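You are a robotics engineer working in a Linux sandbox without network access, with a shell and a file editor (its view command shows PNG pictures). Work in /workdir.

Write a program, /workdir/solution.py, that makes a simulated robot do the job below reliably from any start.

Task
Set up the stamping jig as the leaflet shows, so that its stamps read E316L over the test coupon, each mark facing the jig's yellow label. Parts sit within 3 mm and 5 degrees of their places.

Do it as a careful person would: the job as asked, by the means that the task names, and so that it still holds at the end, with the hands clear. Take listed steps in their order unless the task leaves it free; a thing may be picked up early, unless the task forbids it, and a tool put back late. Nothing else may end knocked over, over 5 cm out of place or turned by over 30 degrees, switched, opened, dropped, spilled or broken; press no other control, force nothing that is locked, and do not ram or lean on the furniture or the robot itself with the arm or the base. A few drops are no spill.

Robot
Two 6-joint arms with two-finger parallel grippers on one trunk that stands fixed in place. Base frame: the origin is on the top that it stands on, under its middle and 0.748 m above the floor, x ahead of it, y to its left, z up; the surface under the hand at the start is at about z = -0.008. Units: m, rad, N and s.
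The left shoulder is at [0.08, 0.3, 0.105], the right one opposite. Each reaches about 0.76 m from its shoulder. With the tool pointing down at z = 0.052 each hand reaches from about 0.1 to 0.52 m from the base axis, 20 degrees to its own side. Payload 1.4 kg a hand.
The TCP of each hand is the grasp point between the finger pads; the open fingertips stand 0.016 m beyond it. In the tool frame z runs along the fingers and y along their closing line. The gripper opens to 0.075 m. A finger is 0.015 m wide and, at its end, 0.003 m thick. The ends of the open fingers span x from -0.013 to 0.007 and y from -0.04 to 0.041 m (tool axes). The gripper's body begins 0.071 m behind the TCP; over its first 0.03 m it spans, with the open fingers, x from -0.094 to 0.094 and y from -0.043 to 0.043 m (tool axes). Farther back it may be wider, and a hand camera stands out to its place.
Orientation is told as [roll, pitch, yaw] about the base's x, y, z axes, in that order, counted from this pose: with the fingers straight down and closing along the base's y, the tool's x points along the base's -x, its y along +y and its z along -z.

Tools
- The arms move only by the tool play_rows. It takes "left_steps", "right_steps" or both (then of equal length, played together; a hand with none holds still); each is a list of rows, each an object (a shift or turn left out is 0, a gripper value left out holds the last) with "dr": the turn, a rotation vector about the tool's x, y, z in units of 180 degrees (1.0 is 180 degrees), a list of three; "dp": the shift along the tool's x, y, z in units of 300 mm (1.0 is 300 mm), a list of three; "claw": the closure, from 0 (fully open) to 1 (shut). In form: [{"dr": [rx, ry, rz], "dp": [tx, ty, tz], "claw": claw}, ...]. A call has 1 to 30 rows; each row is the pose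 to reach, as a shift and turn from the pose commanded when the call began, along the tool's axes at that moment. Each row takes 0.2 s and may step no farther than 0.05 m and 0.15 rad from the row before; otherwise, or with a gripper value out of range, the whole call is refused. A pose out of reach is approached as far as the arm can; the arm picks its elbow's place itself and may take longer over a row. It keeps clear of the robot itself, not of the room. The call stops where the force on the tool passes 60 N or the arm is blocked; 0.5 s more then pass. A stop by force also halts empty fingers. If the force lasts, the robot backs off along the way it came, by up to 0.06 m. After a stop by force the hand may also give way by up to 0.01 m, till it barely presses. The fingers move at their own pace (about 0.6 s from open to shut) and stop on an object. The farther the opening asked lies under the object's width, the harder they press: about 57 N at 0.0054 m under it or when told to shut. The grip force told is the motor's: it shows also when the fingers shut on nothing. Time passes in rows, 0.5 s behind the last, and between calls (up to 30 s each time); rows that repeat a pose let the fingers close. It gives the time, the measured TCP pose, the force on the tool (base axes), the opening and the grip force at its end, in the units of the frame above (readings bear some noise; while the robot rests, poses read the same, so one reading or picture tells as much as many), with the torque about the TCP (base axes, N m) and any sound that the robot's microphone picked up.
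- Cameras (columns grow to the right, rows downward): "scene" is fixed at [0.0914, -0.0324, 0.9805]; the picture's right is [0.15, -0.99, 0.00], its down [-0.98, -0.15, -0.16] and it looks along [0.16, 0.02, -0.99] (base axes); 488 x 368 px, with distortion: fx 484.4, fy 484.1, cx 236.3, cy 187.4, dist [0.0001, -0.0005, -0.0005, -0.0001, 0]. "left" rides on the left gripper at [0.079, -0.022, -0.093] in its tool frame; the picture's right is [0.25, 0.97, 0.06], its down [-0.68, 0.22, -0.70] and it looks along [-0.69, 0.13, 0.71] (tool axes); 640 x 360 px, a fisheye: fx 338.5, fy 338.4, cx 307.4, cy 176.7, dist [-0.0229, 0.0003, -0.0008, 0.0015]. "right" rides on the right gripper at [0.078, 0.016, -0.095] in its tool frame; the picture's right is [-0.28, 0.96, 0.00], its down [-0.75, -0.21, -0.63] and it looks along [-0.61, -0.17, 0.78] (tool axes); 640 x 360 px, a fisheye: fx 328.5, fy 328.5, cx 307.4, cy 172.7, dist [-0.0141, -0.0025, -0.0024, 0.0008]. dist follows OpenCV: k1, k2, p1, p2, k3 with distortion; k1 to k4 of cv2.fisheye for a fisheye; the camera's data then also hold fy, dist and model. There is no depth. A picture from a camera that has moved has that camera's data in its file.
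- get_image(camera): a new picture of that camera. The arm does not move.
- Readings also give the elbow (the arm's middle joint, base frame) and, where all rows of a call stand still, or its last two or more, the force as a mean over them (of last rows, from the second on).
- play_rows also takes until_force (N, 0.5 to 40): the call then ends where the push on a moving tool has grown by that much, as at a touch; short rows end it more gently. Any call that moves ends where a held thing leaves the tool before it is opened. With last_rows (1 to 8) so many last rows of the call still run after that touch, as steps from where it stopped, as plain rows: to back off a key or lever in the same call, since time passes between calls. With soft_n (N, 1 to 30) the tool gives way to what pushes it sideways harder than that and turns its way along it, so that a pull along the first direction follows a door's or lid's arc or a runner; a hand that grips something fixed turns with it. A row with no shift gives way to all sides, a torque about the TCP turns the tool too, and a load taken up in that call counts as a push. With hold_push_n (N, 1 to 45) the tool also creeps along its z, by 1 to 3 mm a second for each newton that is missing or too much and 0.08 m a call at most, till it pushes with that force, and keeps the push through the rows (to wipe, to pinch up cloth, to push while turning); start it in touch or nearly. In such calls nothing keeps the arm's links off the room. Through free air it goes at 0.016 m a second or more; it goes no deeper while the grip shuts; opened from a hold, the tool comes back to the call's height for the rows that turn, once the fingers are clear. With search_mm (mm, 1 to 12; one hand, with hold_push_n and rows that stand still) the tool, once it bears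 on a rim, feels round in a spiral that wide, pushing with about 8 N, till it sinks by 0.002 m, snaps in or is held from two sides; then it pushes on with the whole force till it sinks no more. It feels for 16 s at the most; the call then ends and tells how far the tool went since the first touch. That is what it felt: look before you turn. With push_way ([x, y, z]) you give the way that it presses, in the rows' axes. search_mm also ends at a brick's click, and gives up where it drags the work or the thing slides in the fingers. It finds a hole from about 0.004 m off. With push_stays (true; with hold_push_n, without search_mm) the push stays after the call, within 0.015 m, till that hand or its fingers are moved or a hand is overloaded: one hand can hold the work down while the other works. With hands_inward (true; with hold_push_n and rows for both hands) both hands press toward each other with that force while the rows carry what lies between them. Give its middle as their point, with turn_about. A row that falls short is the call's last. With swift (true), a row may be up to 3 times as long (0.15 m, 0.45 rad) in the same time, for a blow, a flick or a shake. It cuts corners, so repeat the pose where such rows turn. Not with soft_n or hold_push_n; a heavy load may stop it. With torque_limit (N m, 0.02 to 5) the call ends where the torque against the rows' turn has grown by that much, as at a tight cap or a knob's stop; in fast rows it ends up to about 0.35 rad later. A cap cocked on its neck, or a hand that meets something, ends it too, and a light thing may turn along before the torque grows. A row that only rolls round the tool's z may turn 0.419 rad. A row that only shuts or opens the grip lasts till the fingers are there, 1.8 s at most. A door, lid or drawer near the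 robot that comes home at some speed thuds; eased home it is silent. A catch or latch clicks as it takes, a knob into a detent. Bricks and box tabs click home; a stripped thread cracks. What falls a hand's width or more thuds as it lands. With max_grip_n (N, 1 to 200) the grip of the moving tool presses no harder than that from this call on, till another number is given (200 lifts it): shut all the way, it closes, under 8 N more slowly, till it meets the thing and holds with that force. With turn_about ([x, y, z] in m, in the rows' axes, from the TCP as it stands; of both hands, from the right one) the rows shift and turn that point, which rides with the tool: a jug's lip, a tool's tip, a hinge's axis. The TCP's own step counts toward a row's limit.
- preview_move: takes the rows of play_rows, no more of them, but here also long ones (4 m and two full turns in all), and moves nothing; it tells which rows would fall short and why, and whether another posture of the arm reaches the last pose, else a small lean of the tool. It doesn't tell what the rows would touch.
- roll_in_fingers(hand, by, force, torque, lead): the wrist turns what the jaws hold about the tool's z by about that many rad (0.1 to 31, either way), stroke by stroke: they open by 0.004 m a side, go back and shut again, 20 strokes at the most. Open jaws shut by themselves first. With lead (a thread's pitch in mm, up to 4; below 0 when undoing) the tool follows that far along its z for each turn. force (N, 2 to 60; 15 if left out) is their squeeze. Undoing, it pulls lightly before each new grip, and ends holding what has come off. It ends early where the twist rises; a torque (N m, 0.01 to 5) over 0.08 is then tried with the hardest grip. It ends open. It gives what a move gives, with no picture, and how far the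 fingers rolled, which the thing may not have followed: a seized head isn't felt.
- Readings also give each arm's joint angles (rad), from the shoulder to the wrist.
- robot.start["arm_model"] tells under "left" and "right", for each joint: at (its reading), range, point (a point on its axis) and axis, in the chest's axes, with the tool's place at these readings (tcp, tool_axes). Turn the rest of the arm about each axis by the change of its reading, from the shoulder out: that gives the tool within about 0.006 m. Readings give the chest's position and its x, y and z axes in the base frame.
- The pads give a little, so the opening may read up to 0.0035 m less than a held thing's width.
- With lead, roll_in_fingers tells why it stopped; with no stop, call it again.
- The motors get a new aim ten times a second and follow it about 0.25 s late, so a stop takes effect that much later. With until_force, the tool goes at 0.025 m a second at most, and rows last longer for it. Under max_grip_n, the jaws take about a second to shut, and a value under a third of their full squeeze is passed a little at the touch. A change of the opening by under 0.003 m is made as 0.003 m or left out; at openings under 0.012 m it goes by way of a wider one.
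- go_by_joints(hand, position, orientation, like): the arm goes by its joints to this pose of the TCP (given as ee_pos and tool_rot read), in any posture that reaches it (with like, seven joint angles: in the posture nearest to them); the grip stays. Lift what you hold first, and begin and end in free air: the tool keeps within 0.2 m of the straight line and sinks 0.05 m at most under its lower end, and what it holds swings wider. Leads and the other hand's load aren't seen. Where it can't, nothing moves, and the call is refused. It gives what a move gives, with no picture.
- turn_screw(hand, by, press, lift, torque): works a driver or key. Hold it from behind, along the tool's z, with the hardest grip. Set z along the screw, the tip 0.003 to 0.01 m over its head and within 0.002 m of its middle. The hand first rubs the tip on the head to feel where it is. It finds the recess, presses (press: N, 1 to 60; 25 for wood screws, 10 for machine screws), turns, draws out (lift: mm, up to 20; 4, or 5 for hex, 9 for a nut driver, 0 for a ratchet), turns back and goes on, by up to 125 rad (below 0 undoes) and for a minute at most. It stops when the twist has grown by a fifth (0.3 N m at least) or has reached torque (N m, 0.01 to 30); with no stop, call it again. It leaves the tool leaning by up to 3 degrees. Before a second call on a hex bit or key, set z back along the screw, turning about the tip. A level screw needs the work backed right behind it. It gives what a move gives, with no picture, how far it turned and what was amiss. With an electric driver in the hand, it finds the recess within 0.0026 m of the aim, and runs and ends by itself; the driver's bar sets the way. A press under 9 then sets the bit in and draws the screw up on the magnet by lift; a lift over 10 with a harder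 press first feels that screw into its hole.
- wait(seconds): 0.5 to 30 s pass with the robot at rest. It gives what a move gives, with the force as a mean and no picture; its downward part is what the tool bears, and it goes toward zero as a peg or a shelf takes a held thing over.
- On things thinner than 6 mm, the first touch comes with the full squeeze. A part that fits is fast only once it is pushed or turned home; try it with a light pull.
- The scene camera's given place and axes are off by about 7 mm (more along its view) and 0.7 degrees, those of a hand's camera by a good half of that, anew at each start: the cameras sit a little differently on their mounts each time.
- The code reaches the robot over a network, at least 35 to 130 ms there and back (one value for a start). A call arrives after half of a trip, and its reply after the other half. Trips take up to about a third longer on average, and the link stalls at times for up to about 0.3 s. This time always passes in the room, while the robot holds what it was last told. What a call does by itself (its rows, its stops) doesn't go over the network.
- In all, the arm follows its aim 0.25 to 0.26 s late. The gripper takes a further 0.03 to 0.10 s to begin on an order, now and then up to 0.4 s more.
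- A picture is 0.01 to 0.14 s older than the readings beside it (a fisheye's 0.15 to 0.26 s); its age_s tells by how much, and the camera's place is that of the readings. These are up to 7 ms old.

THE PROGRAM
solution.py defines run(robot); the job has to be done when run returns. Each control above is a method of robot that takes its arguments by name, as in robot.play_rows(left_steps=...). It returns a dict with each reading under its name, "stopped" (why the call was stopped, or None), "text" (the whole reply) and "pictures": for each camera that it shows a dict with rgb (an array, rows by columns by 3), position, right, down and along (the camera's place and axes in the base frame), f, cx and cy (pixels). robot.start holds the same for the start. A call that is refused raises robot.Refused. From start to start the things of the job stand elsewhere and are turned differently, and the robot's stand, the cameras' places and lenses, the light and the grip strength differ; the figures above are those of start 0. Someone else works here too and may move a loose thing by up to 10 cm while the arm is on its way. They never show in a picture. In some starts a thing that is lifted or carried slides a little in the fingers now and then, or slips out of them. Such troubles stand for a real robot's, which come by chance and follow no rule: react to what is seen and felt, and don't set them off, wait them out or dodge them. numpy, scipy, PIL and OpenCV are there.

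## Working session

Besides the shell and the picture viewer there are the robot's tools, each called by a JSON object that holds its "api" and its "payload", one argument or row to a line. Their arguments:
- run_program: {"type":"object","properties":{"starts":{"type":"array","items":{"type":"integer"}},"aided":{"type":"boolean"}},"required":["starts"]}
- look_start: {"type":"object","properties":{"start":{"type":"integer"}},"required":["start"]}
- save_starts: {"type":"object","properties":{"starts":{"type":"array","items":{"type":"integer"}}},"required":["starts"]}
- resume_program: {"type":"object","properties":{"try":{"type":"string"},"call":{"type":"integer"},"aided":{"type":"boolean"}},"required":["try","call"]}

Start 0 reads:
clock: 0.0
left_ee_pos: [0.3961, 0.2955, 0.1271]
left_tool_rot: [-0.009, 0.009, 0.002]
left_contact_force: [-0.4, 0.2, 0.3]
left_wrist_torque: [0.02, 0.0, -0.02]
left_opening: 0.075
left_grasp_force: 0.1
left_joint angles: [0.009, 0.435, 0.0, 1.288, 1.429, 1.562, 0.01]
left_elbow: [0.191, 0.2989, 0.345]
right_ee_pos: [0.3967, -0.2958, 0.1242]
right_tool_rot: [0.009, 0.018, 0.012]
right_contact_force: [0.0, 0.6, 0.0]
right_wrist_torque: [-0.01, -0.01, 0.01]
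right_opening: 0.075
right_grasp_force: 0.1
right_joint angles: [0.009, 0.445, 0.0, 1.285, 1.429, 1.562, -0.003]
right_elbow: [0.194, -0.299, 0.343]
chest position: [-0.0001, 0.0002, 0.1051]
chest axes: [[1.0, 0.0, 0.0], [0.0, 1.0, 0.0], [0.0, 0.0, 1.0]]
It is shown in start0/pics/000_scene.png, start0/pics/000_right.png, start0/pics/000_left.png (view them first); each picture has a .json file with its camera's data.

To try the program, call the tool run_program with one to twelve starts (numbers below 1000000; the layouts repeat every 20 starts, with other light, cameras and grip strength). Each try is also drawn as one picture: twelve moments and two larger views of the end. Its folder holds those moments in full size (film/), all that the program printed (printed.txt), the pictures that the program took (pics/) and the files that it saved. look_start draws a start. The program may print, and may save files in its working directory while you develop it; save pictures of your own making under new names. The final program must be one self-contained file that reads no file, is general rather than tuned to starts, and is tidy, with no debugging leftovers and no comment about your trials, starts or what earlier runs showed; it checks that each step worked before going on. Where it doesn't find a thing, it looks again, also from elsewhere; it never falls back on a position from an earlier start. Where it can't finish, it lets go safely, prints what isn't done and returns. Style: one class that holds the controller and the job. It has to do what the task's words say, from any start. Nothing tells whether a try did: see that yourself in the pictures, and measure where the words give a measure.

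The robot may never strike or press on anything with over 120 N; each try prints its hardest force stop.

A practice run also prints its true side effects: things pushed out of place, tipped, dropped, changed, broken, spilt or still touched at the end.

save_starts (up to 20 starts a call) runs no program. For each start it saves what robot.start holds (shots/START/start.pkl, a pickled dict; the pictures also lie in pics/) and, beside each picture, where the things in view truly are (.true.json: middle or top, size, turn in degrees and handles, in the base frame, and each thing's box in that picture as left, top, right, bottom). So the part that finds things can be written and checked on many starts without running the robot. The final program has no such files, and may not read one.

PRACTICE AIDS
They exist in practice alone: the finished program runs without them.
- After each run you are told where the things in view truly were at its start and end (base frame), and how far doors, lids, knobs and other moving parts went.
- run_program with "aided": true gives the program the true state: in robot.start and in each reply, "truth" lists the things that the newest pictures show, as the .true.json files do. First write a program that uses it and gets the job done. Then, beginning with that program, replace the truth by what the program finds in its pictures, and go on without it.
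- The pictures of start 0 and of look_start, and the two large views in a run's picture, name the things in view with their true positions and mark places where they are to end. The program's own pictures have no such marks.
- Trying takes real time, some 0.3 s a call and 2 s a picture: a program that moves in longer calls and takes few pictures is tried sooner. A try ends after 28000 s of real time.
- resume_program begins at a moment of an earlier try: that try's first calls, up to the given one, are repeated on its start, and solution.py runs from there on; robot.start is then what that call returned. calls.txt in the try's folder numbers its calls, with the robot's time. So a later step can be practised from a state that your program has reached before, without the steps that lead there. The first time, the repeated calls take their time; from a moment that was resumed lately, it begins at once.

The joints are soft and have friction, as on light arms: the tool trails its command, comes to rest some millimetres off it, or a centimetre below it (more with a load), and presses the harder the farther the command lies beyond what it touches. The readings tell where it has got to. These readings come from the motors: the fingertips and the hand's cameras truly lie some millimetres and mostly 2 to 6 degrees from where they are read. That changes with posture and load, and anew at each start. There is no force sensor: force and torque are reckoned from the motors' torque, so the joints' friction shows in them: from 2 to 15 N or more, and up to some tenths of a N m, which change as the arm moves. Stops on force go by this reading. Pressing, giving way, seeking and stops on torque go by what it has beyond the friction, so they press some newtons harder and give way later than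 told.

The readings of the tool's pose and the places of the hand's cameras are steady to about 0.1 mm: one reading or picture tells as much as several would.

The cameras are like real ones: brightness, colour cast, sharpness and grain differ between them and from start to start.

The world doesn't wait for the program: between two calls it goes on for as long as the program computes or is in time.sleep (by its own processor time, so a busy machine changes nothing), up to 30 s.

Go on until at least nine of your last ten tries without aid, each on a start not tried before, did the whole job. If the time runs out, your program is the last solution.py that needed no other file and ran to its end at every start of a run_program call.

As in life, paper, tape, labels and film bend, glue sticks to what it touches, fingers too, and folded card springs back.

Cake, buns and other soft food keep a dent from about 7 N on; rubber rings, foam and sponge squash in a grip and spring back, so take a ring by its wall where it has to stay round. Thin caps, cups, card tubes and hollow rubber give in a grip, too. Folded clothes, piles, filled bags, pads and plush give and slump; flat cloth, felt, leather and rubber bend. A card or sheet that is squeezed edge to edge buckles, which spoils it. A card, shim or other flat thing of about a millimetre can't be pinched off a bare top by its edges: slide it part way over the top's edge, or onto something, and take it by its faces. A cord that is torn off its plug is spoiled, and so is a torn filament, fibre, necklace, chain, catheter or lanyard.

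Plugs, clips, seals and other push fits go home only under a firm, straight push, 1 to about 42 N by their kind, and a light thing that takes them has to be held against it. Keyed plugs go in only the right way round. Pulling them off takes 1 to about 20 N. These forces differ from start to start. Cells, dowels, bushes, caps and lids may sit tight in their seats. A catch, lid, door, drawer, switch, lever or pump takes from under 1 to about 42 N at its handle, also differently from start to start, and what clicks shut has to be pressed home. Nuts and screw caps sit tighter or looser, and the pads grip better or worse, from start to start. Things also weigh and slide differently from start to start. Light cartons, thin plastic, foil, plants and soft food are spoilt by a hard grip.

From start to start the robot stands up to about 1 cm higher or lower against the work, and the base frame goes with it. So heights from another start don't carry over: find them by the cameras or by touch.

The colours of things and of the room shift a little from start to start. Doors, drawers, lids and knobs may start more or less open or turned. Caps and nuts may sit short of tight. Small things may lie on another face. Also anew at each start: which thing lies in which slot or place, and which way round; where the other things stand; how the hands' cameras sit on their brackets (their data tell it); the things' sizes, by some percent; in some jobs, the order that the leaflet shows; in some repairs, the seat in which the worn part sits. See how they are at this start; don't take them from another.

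```bash
cd /workdir; ls -laR . | head -50; cat start0/pics/*.json; nproc; free -g; python3 -c "import cv2,scipy,numpy;print(cv2.__version__,scipy.__version__,numpy.__version__)"
```

```text
.:
total 16
drwxr-xr-x  4 agent agent 4096 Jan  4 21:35 .
drwxr-xr-x 22 root  root  4096 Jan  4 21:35 ..
drwxr-xr-x  2 agent agent 4096 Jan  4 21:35 pics
drwxr-xr-x  3 agent agent 4096 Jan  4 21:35 start0

./pics:
total 8
drwxr-xr-x 2 agent agent 4096 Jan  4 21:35 .
drwxr-xr-x 4 agent agent 4096 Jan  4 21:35 ..

./start0:
total 12
drwxr-xr-x 3 agent agent 4096 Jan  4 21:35 .
drwxr-xr-x 4 agent agent 4096 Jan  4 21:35 ..
drwxr-xr-x 2 agent agent 4096 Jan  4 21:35 pics

./start0/pics:
total 856
drwxr-xr-x 2 agent agent   4096 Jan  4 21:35 .
drwxr-xr-x 3 agent agent   4096 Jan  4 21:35 ..
-rw-r--r-- 1 agent agent    274 Jan  1  1970 000_left.json
-rw-r--r-- 1 agent agent 284173 Jan  1  1970 000_left.png
-rw-r--r-- 1 agent agent    277 Jan  1  1970 000_right.json
-rw-r--r-- 1 agent agent 315885 Jan  1  1970 000_right.png
-rw-r--r-- 1 agent agent    275 Jan  1  1970 000_scene.json
-rw-r--r-- 1 agent agent 249663 Jan  1  1970 000_scene.png
{"position": [0.3185, 0.2745, 0.2217], "right": [-0.2499, 0.966, -0.0654], "down": [0.6864, 0.2244, 0.6917], "along": [0.6829, 0.128, -0.7192], "f": 338.5, "cx": 307.4, "cy": 176.7, "fy": 338.4, "dist": [-0.0229, 0.0003, -0.0008, 0.0015], "model": "fisheye", "age_s": 0.238}{"position": [0.3197, -0.2814, 0.2215], "right": [0.2623, 0.965, 0.0031], "down": [0.7606, -0.2087, 0.6148], "along": [0.5939, -0.1588, -0.7887], "f": 328.5, "cx": 307.4, "cy": 172.7, "fy": 328.5, "dist": [-0.0141, -0.0025, -0.0024, 0.0008], "model": "fisheye", "age_s": 0.211}{"position": [0.0914, -0.0324, 0.9805], "right": [0.1482, -0.989, 0.0], "down": [-0.9759, -0.1462, -0.1618], "along":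 [0.16, 0.024, -0.9868], "f": 484.4, "cx": 236.3, "cy": 187.4, "fy": 484.1, "dist": [0.0001, -0.0005, -0.0005, -0.0001, 0], "model": "radial", "age_s": 0.066}2
               total        used        free      shared  buff/cache   available
Mem:               3           0           3           0           0           3
Swap:              0           0           0
4.12.0 1.16.1 2.3.5
```

View /workdir/start0/pics/000_scene.png

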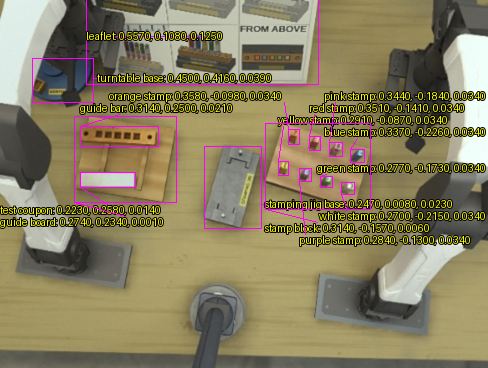

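View /workdir/start0/pics/000_right.png

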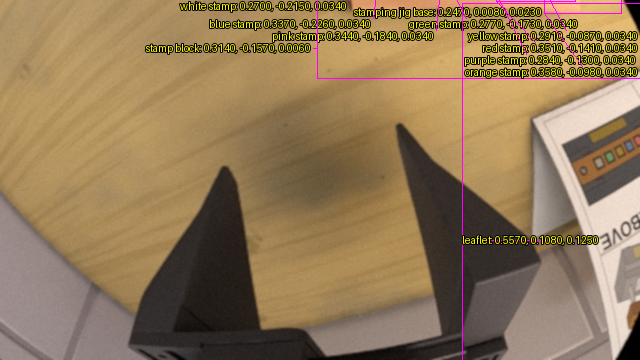

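View /workdir/start0/pics/000_left.png

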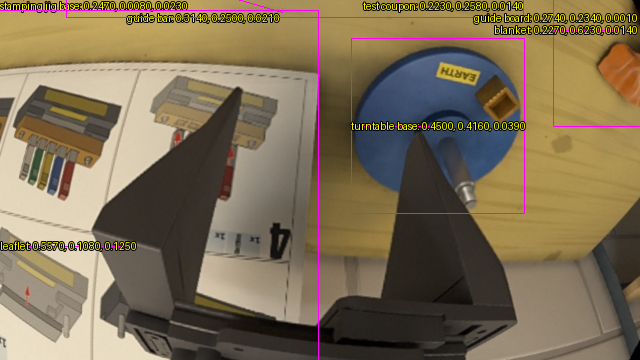

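{"api": "save_starts", "payload": {
  "starts": [0,1,2,3,4,5,6,7,8,9,10,11,12,13,14,15,16,17,18,19]
}}

```text
shots/0: start.pkl, pics/000_scene.true.json, pics/000_right.true.json, pics/000_left.true.json
shots/1: start.pkl, pics/000_scene.true.json, pics/000_right.true.json, pics/000_left.true.json
shots/2: start.pkl, pics/000_scene.true.json, pics/000_right.true.json, pics/000_left.true.json
shots/3: start.pkl, pics/000_scene.true.json, pics/000_right.true.json, pics/000_left.true.json
shots/4: start.pkl, pics/000_scene.true.json, pics/000_right.true.json, pics/000_left.true.json
shots/5: start.pkl, pics/000_scene.true.json, pics/000_right.true.json, pics/000_left.true.json
shots/6: start.pkl, pics/000_scene.true.json, pics/000_right.true.json, pics/000_left.true.json
shots/7: start.pkl, pics/000_scene.true.json, pics/000_right.true.json, pics/000_left.true.json
shots/8: start.pkl, pics/000_scene.true.json, pics/000_right.true.json, pics/000_left.true.json
shots/9: start.pkl, pics/000_scene.true.json, pics/000_right.true.json, pics/000_left.true.json
shots/10: start.pkl, pics/000_scene.true.json, pics/000_right.true.json, pics/000_left.true.json
shots/11: start.pkl, pics/000_scene.true.json, pics/000_right.true.json, pics/000_left.true.json
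shots/12: start.pkl, pics/000_scene.true.json, pics/000_right.true.json, pics/000_left.true.json
shots/13: start.pkl, pics/000_scene.true.json, pics/000_right.true.json, pics/000_left.true.json
shots/14: start.pkl, pics/000_scene.true.json, pics/000_right.true.json, pics/000_left.true.json
shots/15: start.pkl, pics/000_scene.true.json, pics/000_right.true.json, pics/000_left.true.json
shots/16: start.pkl, pics/000_scene.true.json, pics/000_right.true.json, pics/000_left.true.json
shots/17: start.pkl, pics/000_scene.true.json, pics/000_right.true.json, pics/000_left.true.json
shots/18: start.pkl, pics/000_scene.true.json, pics/000_right.true.json, pics/000_left.true.json
shots/19: start.pkl, pics/000_scene.true.json, pics/000_right.true.json, pics/000_left.true.json
```

{"api": "look_start", "payload": {
  "start": 0
}}

```text
clock: 0.0
left_ee_pos: [0.3961, 0.2955, 0.1271]
left_tool_rot: [-0.009, 0.009, 0.002]
left_contact_force: [-0.4, 0.2, 0.3]
left_wrist_torque: [0.02, 0.0, -0.02]
left_opening: 0.075
left_grasp_force: 0.1
left_joint angles: [0.009, 0.435, 0.0, 1.288, 1.429, 1.562, 0.01]
left_elbow: [0.191, 0.2989, 0.345]
right_ee_pos: [0.3967, -0.2958, 0.1242]
right_tool_rot: [0.009, 0.018, 0.012]
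right_contact_force: [0.0, 0.6, 0.0]
right_wrist_torque: [-0.01, -0.01, 0.01]
right_opening: 0.075
right_grasp_force: 0.1
right_joint angles: [0.009, 0.445, 0.0, 1.285, 1.429, 1.562, -0.003]
right_elbow: [0.194, -0.299, 0.343]
chest position: [-0.0001, 0.0002, 0.1051]
chest axes: [[1.0, 0.0, 0.0], [0.0, 1.0, 0.0], [0.0, 0.0, 1.0]]
pictures: runs/002_start0/pics/000_scene.png, runs/002_start0/pics/000_right.png, runs/002_start0/pics/000_left.png
```

```bash
cd /workdir; ls shots/0 shots/0/pics; cat shots/0/pics/000_scene.true.json; echo; python3 -c "
import pickle
d=pickle.load(open('shots/0/start.pkl','rb'))
for k,v in d.items():
    if k=='pictures':
        for c,p in v.items():
            print(c,{a:(b if a!='rgb' else b.shape) for a,b in p.items()})
    else: print(k,repr(v))
"
```

```text
shots/0:
pics
start.pkl

shots/0/pics:
000_left.json
000_left.png
000_left.true.json
000_right.json
000_right.png
000_right.true.json
000_scene.json
000_scene.png
000_scene.true.json
{"time_s": 0.0, "things": [{"name": "stamping jig base", "centre": [0.247, 0.008, 0.023], "size": [0.154, 0.077, 0.062], "yaw": -7.0, "tilt": 0, "foot_top_z": [-0.008, 0.054], "box": [204, 146, 261, 228]}, {"name": "test coupon", "centre": [0.223, 0.258, 0.014], "size": [0.106, 0.029, 0.01], "yaw": 99.0, "tilt": 7, "foot_top_z": [0.003, 0.026], "box": [80, 172, 135, 187]}, {"name": "guide bar", "centre": [0.314, 0.25, 0.021], "size": [0.152, 0.029, 0.019], "yaw": -85.0, "tilt": 0, "foot_top_z": [0.011, 0.03], "box": [80, 126, 158, 146]}, {"name": "green stamp", "centre": [0.277, -0.173, 0.034], "size": [0.012, 0.012, 0.077], "yaw": 81.0, "tilt": 0, "foot_top_z": [-0.004, 0.073], "box": [320, 176, 332, 187]}, {"name": "white stamp", "centre": [0.27, -0.215, 0.034], "size": [0.012, 0.012, 0.077], "yaw":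 81.0, "tilt": 0, "foot_top_z": [-0.004, 0.073], "box": [341, 182, 354, 194]}, {"name": "blue stamp", "centre": [0.337, -0.226, 0.034], "size": [0.012, 0.012, 0.077], "yaw": 81.0, "tilt": 0, "foot_top_z": [-0.004, 0.073], "box": [350, 149, 364, 162]}, {"name": "yellow stamp", "centre": [0.291, -0.087, 0.034], "size": [0.012, 0.012, 0.077], "yaw": 81.0, "tilt": 0, "foot_top_z": [-0.004, 0.073], "box": [278, 161, 288, 175]}, {"name": "red stamp", "centre": [0.351, -0.141, 0.034], "size": [0.012, 0.012, 0.077], "yaw": 81.0, "tilt": 0, "foot_top_z": [-0.004, 0.073], "box": [309, 136, 320, 150]}, {"name": "pink stamp", "centre": [0.344, -0.184, 0.034], "size": [0.012, 0.012, 0.077], "yaw": -99.0, "tilt": 0, "foot_top_z": [-0.004, 0.073], "box": [329, 142, 342, 156]}, {"name": "turntable base", "centre": [0.45, 0.416, 0.039], "size": [0.153, 0.153, 0.095], "yaw": -112.0, "tilt": 0, "foot_top_z": [-0.008, 0.087], "box": [32, 58, 93, 102]}, {"name": "guide board", "centre": [0.274, 0.234, 0.001], "size": [0.182, 0.154, 0.019], "yaw": -90.0, "tilt": 0, "foot_top_z": [-0.008, 0.011], "box": [74, 116, 176, 202]}, {"name": "stamp block", "centre": [0.314, -0.157, 0.006], "size": [0.183, 0.125, 0.029], "yaw": -99.0, "tilt": 0, "foot_top_z": [-0.008, 0.021], "box": [265, 123, 370, 209]}, {"name": "purple stamp", "centre": [0.284, -0.13, 0.034], "size": [0.012, 0.012, 0.077], "yaw": -99.0, "tilt": 0, "foot_top_z": [-0.004, 0.073], "box": [299, 168, 311, 181]}, {"name": "orange stamp", "centre": [0.358, -0.098, 0.034], "size": [0.012, 0.012, 0.077], "yaw": -99.0, "tilt": 0, "foot_top_z": [-0.004, 0.073], "box": [288, 129, 299, 144]}, {"name": "leaflet", "centre": [0.557, 0.108, 0.125], "size": [0.42, 0.193, 0.265], "yaw": -82.0, "tilt": 0, "foot_top_z": [-0.008, 0.257], "box": [86, -7,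 318, 84]}, {"name": "blanket", "centre": [0.227, 0.623, 0.014], "corners": [[0.137, 0.656, 0.003], [0.181, 0.541, -0.007], [0.326, 0.544, -0.007], [0.252, 0.734, 0.006]], "top_z": 0.057, "own_corners": [[0.146, 0.607, -0.005], [0.258, 0.561, -0.007], [0.326, 0.544, -0.007], [0.267, 0.719, -0.007]], "lies_open": 0.18}]}
stopped None
text 'clock: 0.0\nleft_ee_pos: [0.3961, 0.2955, 0.1271]\nleft_tool_rot: [-0.009, 0.009, 0.002]\nleft_contact_force: [-0.4, 0.2, 0.3]\nleft_wrist_torque: [0.02, 0.0, -0.02]\nleft_opening: 0.075\nleft_grasp_force: 0.1\nleft_joint angles: [0.009, 0.435, 0.0, 1.288, 1.429, 1.562, 0.01]\nleft_elbow: [0.191, 0.2989, 0.345]\nright_ee_pos: [0.3967, -0.2958, 0.1242]\nright_tool_rot: [0.009, 0.018, 0.012]\nright_contact_force: [0.0, 0.6, 0.0]\nright_wrist_torque: [-0.01, -0.01, 0.01]\nright_opening: 0.075\nright_grasp_force: 0.1\nright_joint angles: [0.009, 0.445, 0.0, 1.285, 1.429, 1.562, -0.003]\nright_elbow: [0.194, -0.299, 0.343]\nchest position: [-0.0001, 0.0002, 0.1051]\nchest axes: [[1.0, 0.0, 0.0], [0.0, 1.0, 0.0], [0.0, 0.0, 1.0]]'
clock 0.0
left_ee_pos [0.3961, 0.2955, 0.1271]
left_tool_rot [-0.009, 0.009, 0.002]
left_contact_force [-0.4, 0.2, 0.3]
left_wrist_torque [0.02, 0.0, -0.02]
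left_opening 0.075
left_grasp_force 0.1
left_joint angles [0.009, 0.435, 0.0, 1.288, 1.429, 1.562, 0.01]
left_elbow [0.191, 0.2989, 0.345]
right_ee_pos [0.3967, -0.2958, 0.1242]
right_tool_rot [0.009, 0.018, 0.012]
right_contact_force [0.0, 0.6, 0.0]
right_wrist_torque [-0.01, -0.01, 0.01]
right_opening 0.075
right_grasp_force 0.1
right_joint angles [0.009, 0.445, 0.0, 1.285, 1.429, 1.562, -0.003]
right_elbow [0.194, -0.299, 0.343]
chest position [-0.0001, 0.0002, 0.1051]
chest axes [[1.0, 0.0, 0.0], [0.0, 1.0, 0.0], [0.0, 0.0, 1.0]]
scene {'position': array([ 0.0914, -0.0324,  0.9805]), 'right': array([ 0.1482, -0.989 ,  0.    ]), 'down': array([-0.9759, -0.1462, -0.1618]), 'along': array([ 0.16  ,  0.024 , -0.9868]), 'f': 484.4, 'cx': 236.3, 'cy': 187.4, 'fy': 484.1, 'dist': array([ 0.0001, -0.0005, -0.0005, -0.0001,  0.    ]), 'model': 'radial', 'age_s': 0.066, 'rgb': (368, 488, 3)}
right {'position': array([ 0.3197, -0.2814,  0.2215]), 'right': array([0.2623, 0.965 , 0.0031]), 'down': array([ 0.7606, -0.2087,  0.6148]), 'along': array([ 0.5939, -0.1588, -0.7887]), 'f': 328.5, 'cx': 307.4, 'cy': 172.7, 'fy': 328.5, 'dist': array([-0.0141, -0.0025, -0.0024,  0.0008]), 'model': 'fisheye', 'age_s': 0.211, 'rgb': (360, 640, 3)}
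left {'position': array([0.3185, 0.2745, 0.2217]), 'right': array([-0.2499,  0.966 , -0.0654]), 'down': array([0.6864, 0.2244, 0.6917]), 'along': array([ 0.6829,  0.128 , -0.7192]), 'f': 338.5, 'cx': 307.4, 'cy': 176.7, 'fy': 338.4, 'dist': array([-0.0229,  0.0003, -0.0008,  0.0015]), 'model': 'fisheye', 'age_s': 0.238, 'rgb': (360, 640, 3)}
arm_model {'left': {'at': [0.00803, 0.43424, 0.0, 1.28753, 1.4289, 1.56277, 0.00995], 'range': [[-2.58309, 3.01942], [-1.53589, 2.05949], [0.0, 0.0], [0.03491, 3.05433], [-1.53589, 1.53589], [0.03491, 3.10669], [-2.05949, 2.05949]], 'point': [[0.06, 0.3, -0.0409], [0.08, 0.2998, 0.0], [0.08, 0.2998, 0.0], [0.1911, 0.2989, 0.2395], [0.4423, 0.2969, 0.262], [0.4811, 0.2966, 0.1877], [0.4413, 0.2966, 0.1527]], 'axis': [[0.0, 0.0, -1.0], [0.008, 1.0, 0.0], [0.0, 0.0, 0.0], [0.008, 1.0, 0.0], [0.008, 1.0, 0.0], [0.9999, -0.008, -0.009], [0.0091, 0.008, 0.9999]], 'slides': [False, False, False, False, False, False, False], 'tcp': [0.3961, 0.2955, 0.0221], 'tool_axes': [[-1.0, -0.0018, 0.0091], [-0.0019, 1.0, -0.008], [-0.0091, -0.008, -0.9999]]}, 'right': {'at': [0.00855, 0.44506, 0.0, 1.28526, 1.4289, 1.56277, -0.00367], 'range': [[-2.58309, 3.01942], [-1.53589, 2.05949], [0.0, 0.0], [0.03491, 3.05433], [-1.53589, 1.53589], [0.03491, 3.10669], [-2.05949, 2.05949]], 'point': [[0.06, -0.3, -0.0409], [0.08, -0.2998, 0.0], [0.08, -0.2998, 0.0], [0.1937, -0.2988, 0.2383], [0.4451, -0.2967, 0.2586], [0.4832, -0.2964, 0.1839], [0.4431, -0.2965, 0.1493]], 'axis': [[0.0, 0.0, 1.0], [-0.0085, 1.0, 0.0], [0.0, 0.0, 0.0], [-0.0085, 1.0, 0.0], [-0.0085, 1.0, 0.0], [-0.9998, -0.0085, 0.0177], [-0.0178, 0.0078, -0.9998]], 'slides': [False, False, False, False, False, False, False], 'tcp': [0.3968, -0.296, 0.0191], 'tool_axes': [[-0.9998, -0.0122, 0.0177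], [-0.012, 0.9999, 0.008], [-0.0178, 0.0078, -0.9998]]}}
```

```bash
cd /workdir; mkdir -p tmp; cat > mont.py <<'E'
import pickle,cv2,numpy as np,json
ims=[]
for s in range(20):
    d=pickle.load(open(f'shots/{s}/start.pkl','rb'))
    im=np.ascontiguousarray(d['pictures']['scene']['rgb'][:,:,::-1])
    print(s,im.shape,d['pictures']['scene']['position'],d['pictures']['scene']['along'],d['pictures']['scene']['f'])
    im=cv2.resize(im,(488,368))
    cv2.putText(im,str(s),(5,360),0,0.8,(0,0,255),2)
    ims.append(im)
for k in range(2):
    sub=ims[k*12:(k+1)*12]
    while len(sub)<12: sub.append(np.zeros_like(ims[0]))
    cv2.imwrite(f'tmp/m{k}.png',np.vstack([np.hstack(sub[i*3:i*3+3]) for i in range(4)]))
d=pickle.load(open(f'shots/0/start.pkl','rb'))
cv2.imwrite('tmp/s0.png',cv2.resize(d['pictures']['scene']['rgb'][:,:,::-1],None,fx=3,fy=3,interpolation=cv2.INTER_CUBIC))
E
python3 mont.py
```

```text
0 (368, 488, 3) [ 0.0914 -0.0324  0.9805] [ 0.16    0.024  -0.9868] 484.4
1 (368, 488, 3) [-0.0153 -0.0988  0.9996] [ 0.2354  0.0425 -0.971 ] 517.8
2 (368, 488, 3) [0.0752 0.1707 0.9553] [ 0.1961 -0.1553 -0.9682] 434.2
3 (368, 488, 3) [0.0723 0.0592 1.0292] [ 1.659e-01 -9.000e-04 -9.861e-01] 463.6
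4 (368, 488, 3) [0.0898 0.1441 0.9613] [ 0.1856 -0.2062 -0.9607] 405.5
5 (368, 488, 3) [ 0.0272 -0.1074  0.9788] [ 0.2266  0.1433 -0.9634] 417.6
6 (368, 488, 3) [-0.0899  0.2885  1.3465] [ 0.2938 -0.1201 -0.9483] 507.6
7 (368, 488, 3) [0.0245 0.1203 0.9592] [ 0.255  -0.108  -0.9609] 512.7
8 (368, 488, 3) [0.0128 0.0961 0.9506] [ 0.3143 -0.1628 -0.9353] 467.3
9 (368, 488, 3) [-0.0364  0.0191  0.9221] [ 0.3551 -0.0381 -0.934 ] 502.6
10 (368, 488, 3) [-0.2671  0.6147  1.0457] [ 0.4136 -0.5211 -0.7466] 523.0
11 (368, 488, 3) [0.053  0.     0.9813] [ 0.2596 -0.0325 -0.9652] 476.2
12 (368, 488, 3) [-0.6356  0.5647  0.6345] [ 0.7708 -0.4742 -0.4256] 502.6
13 (368, 488, 3) [ 0.0658 -0.0508  0.976 ] [ 0.2142  0.0969 -0.972 ] 382.4
14 (368, 488, 3) [0.0842 0.1258 0.9507] [ 0.2302 -0.1951 -0.9534] 478.2
15 (368, 488, 3) [ 0.0304 -0.1104  0.9831] [ 0.2972  0.1476 -0.9433] 512.7
16 (368, 488, 3) [-0.8728  0.8145  1.0081] [ 0.7161 -0.4427 -0.5396] 507.6
17 (368, 488, 3) [0.1722 1.0955 0.5346] [ 0.0845 -0.9282 -0.3623] 512.7
18 (368, 488, 3) [-0.0012 -0.0421  0.9472] [ 0.2953  0.0949 -0.9507] 450.2
19 (368, 488, 3) [-0.0233  0.063   0.9971] [ 0.2782 -0.1216 -0.9528] 463.8
```

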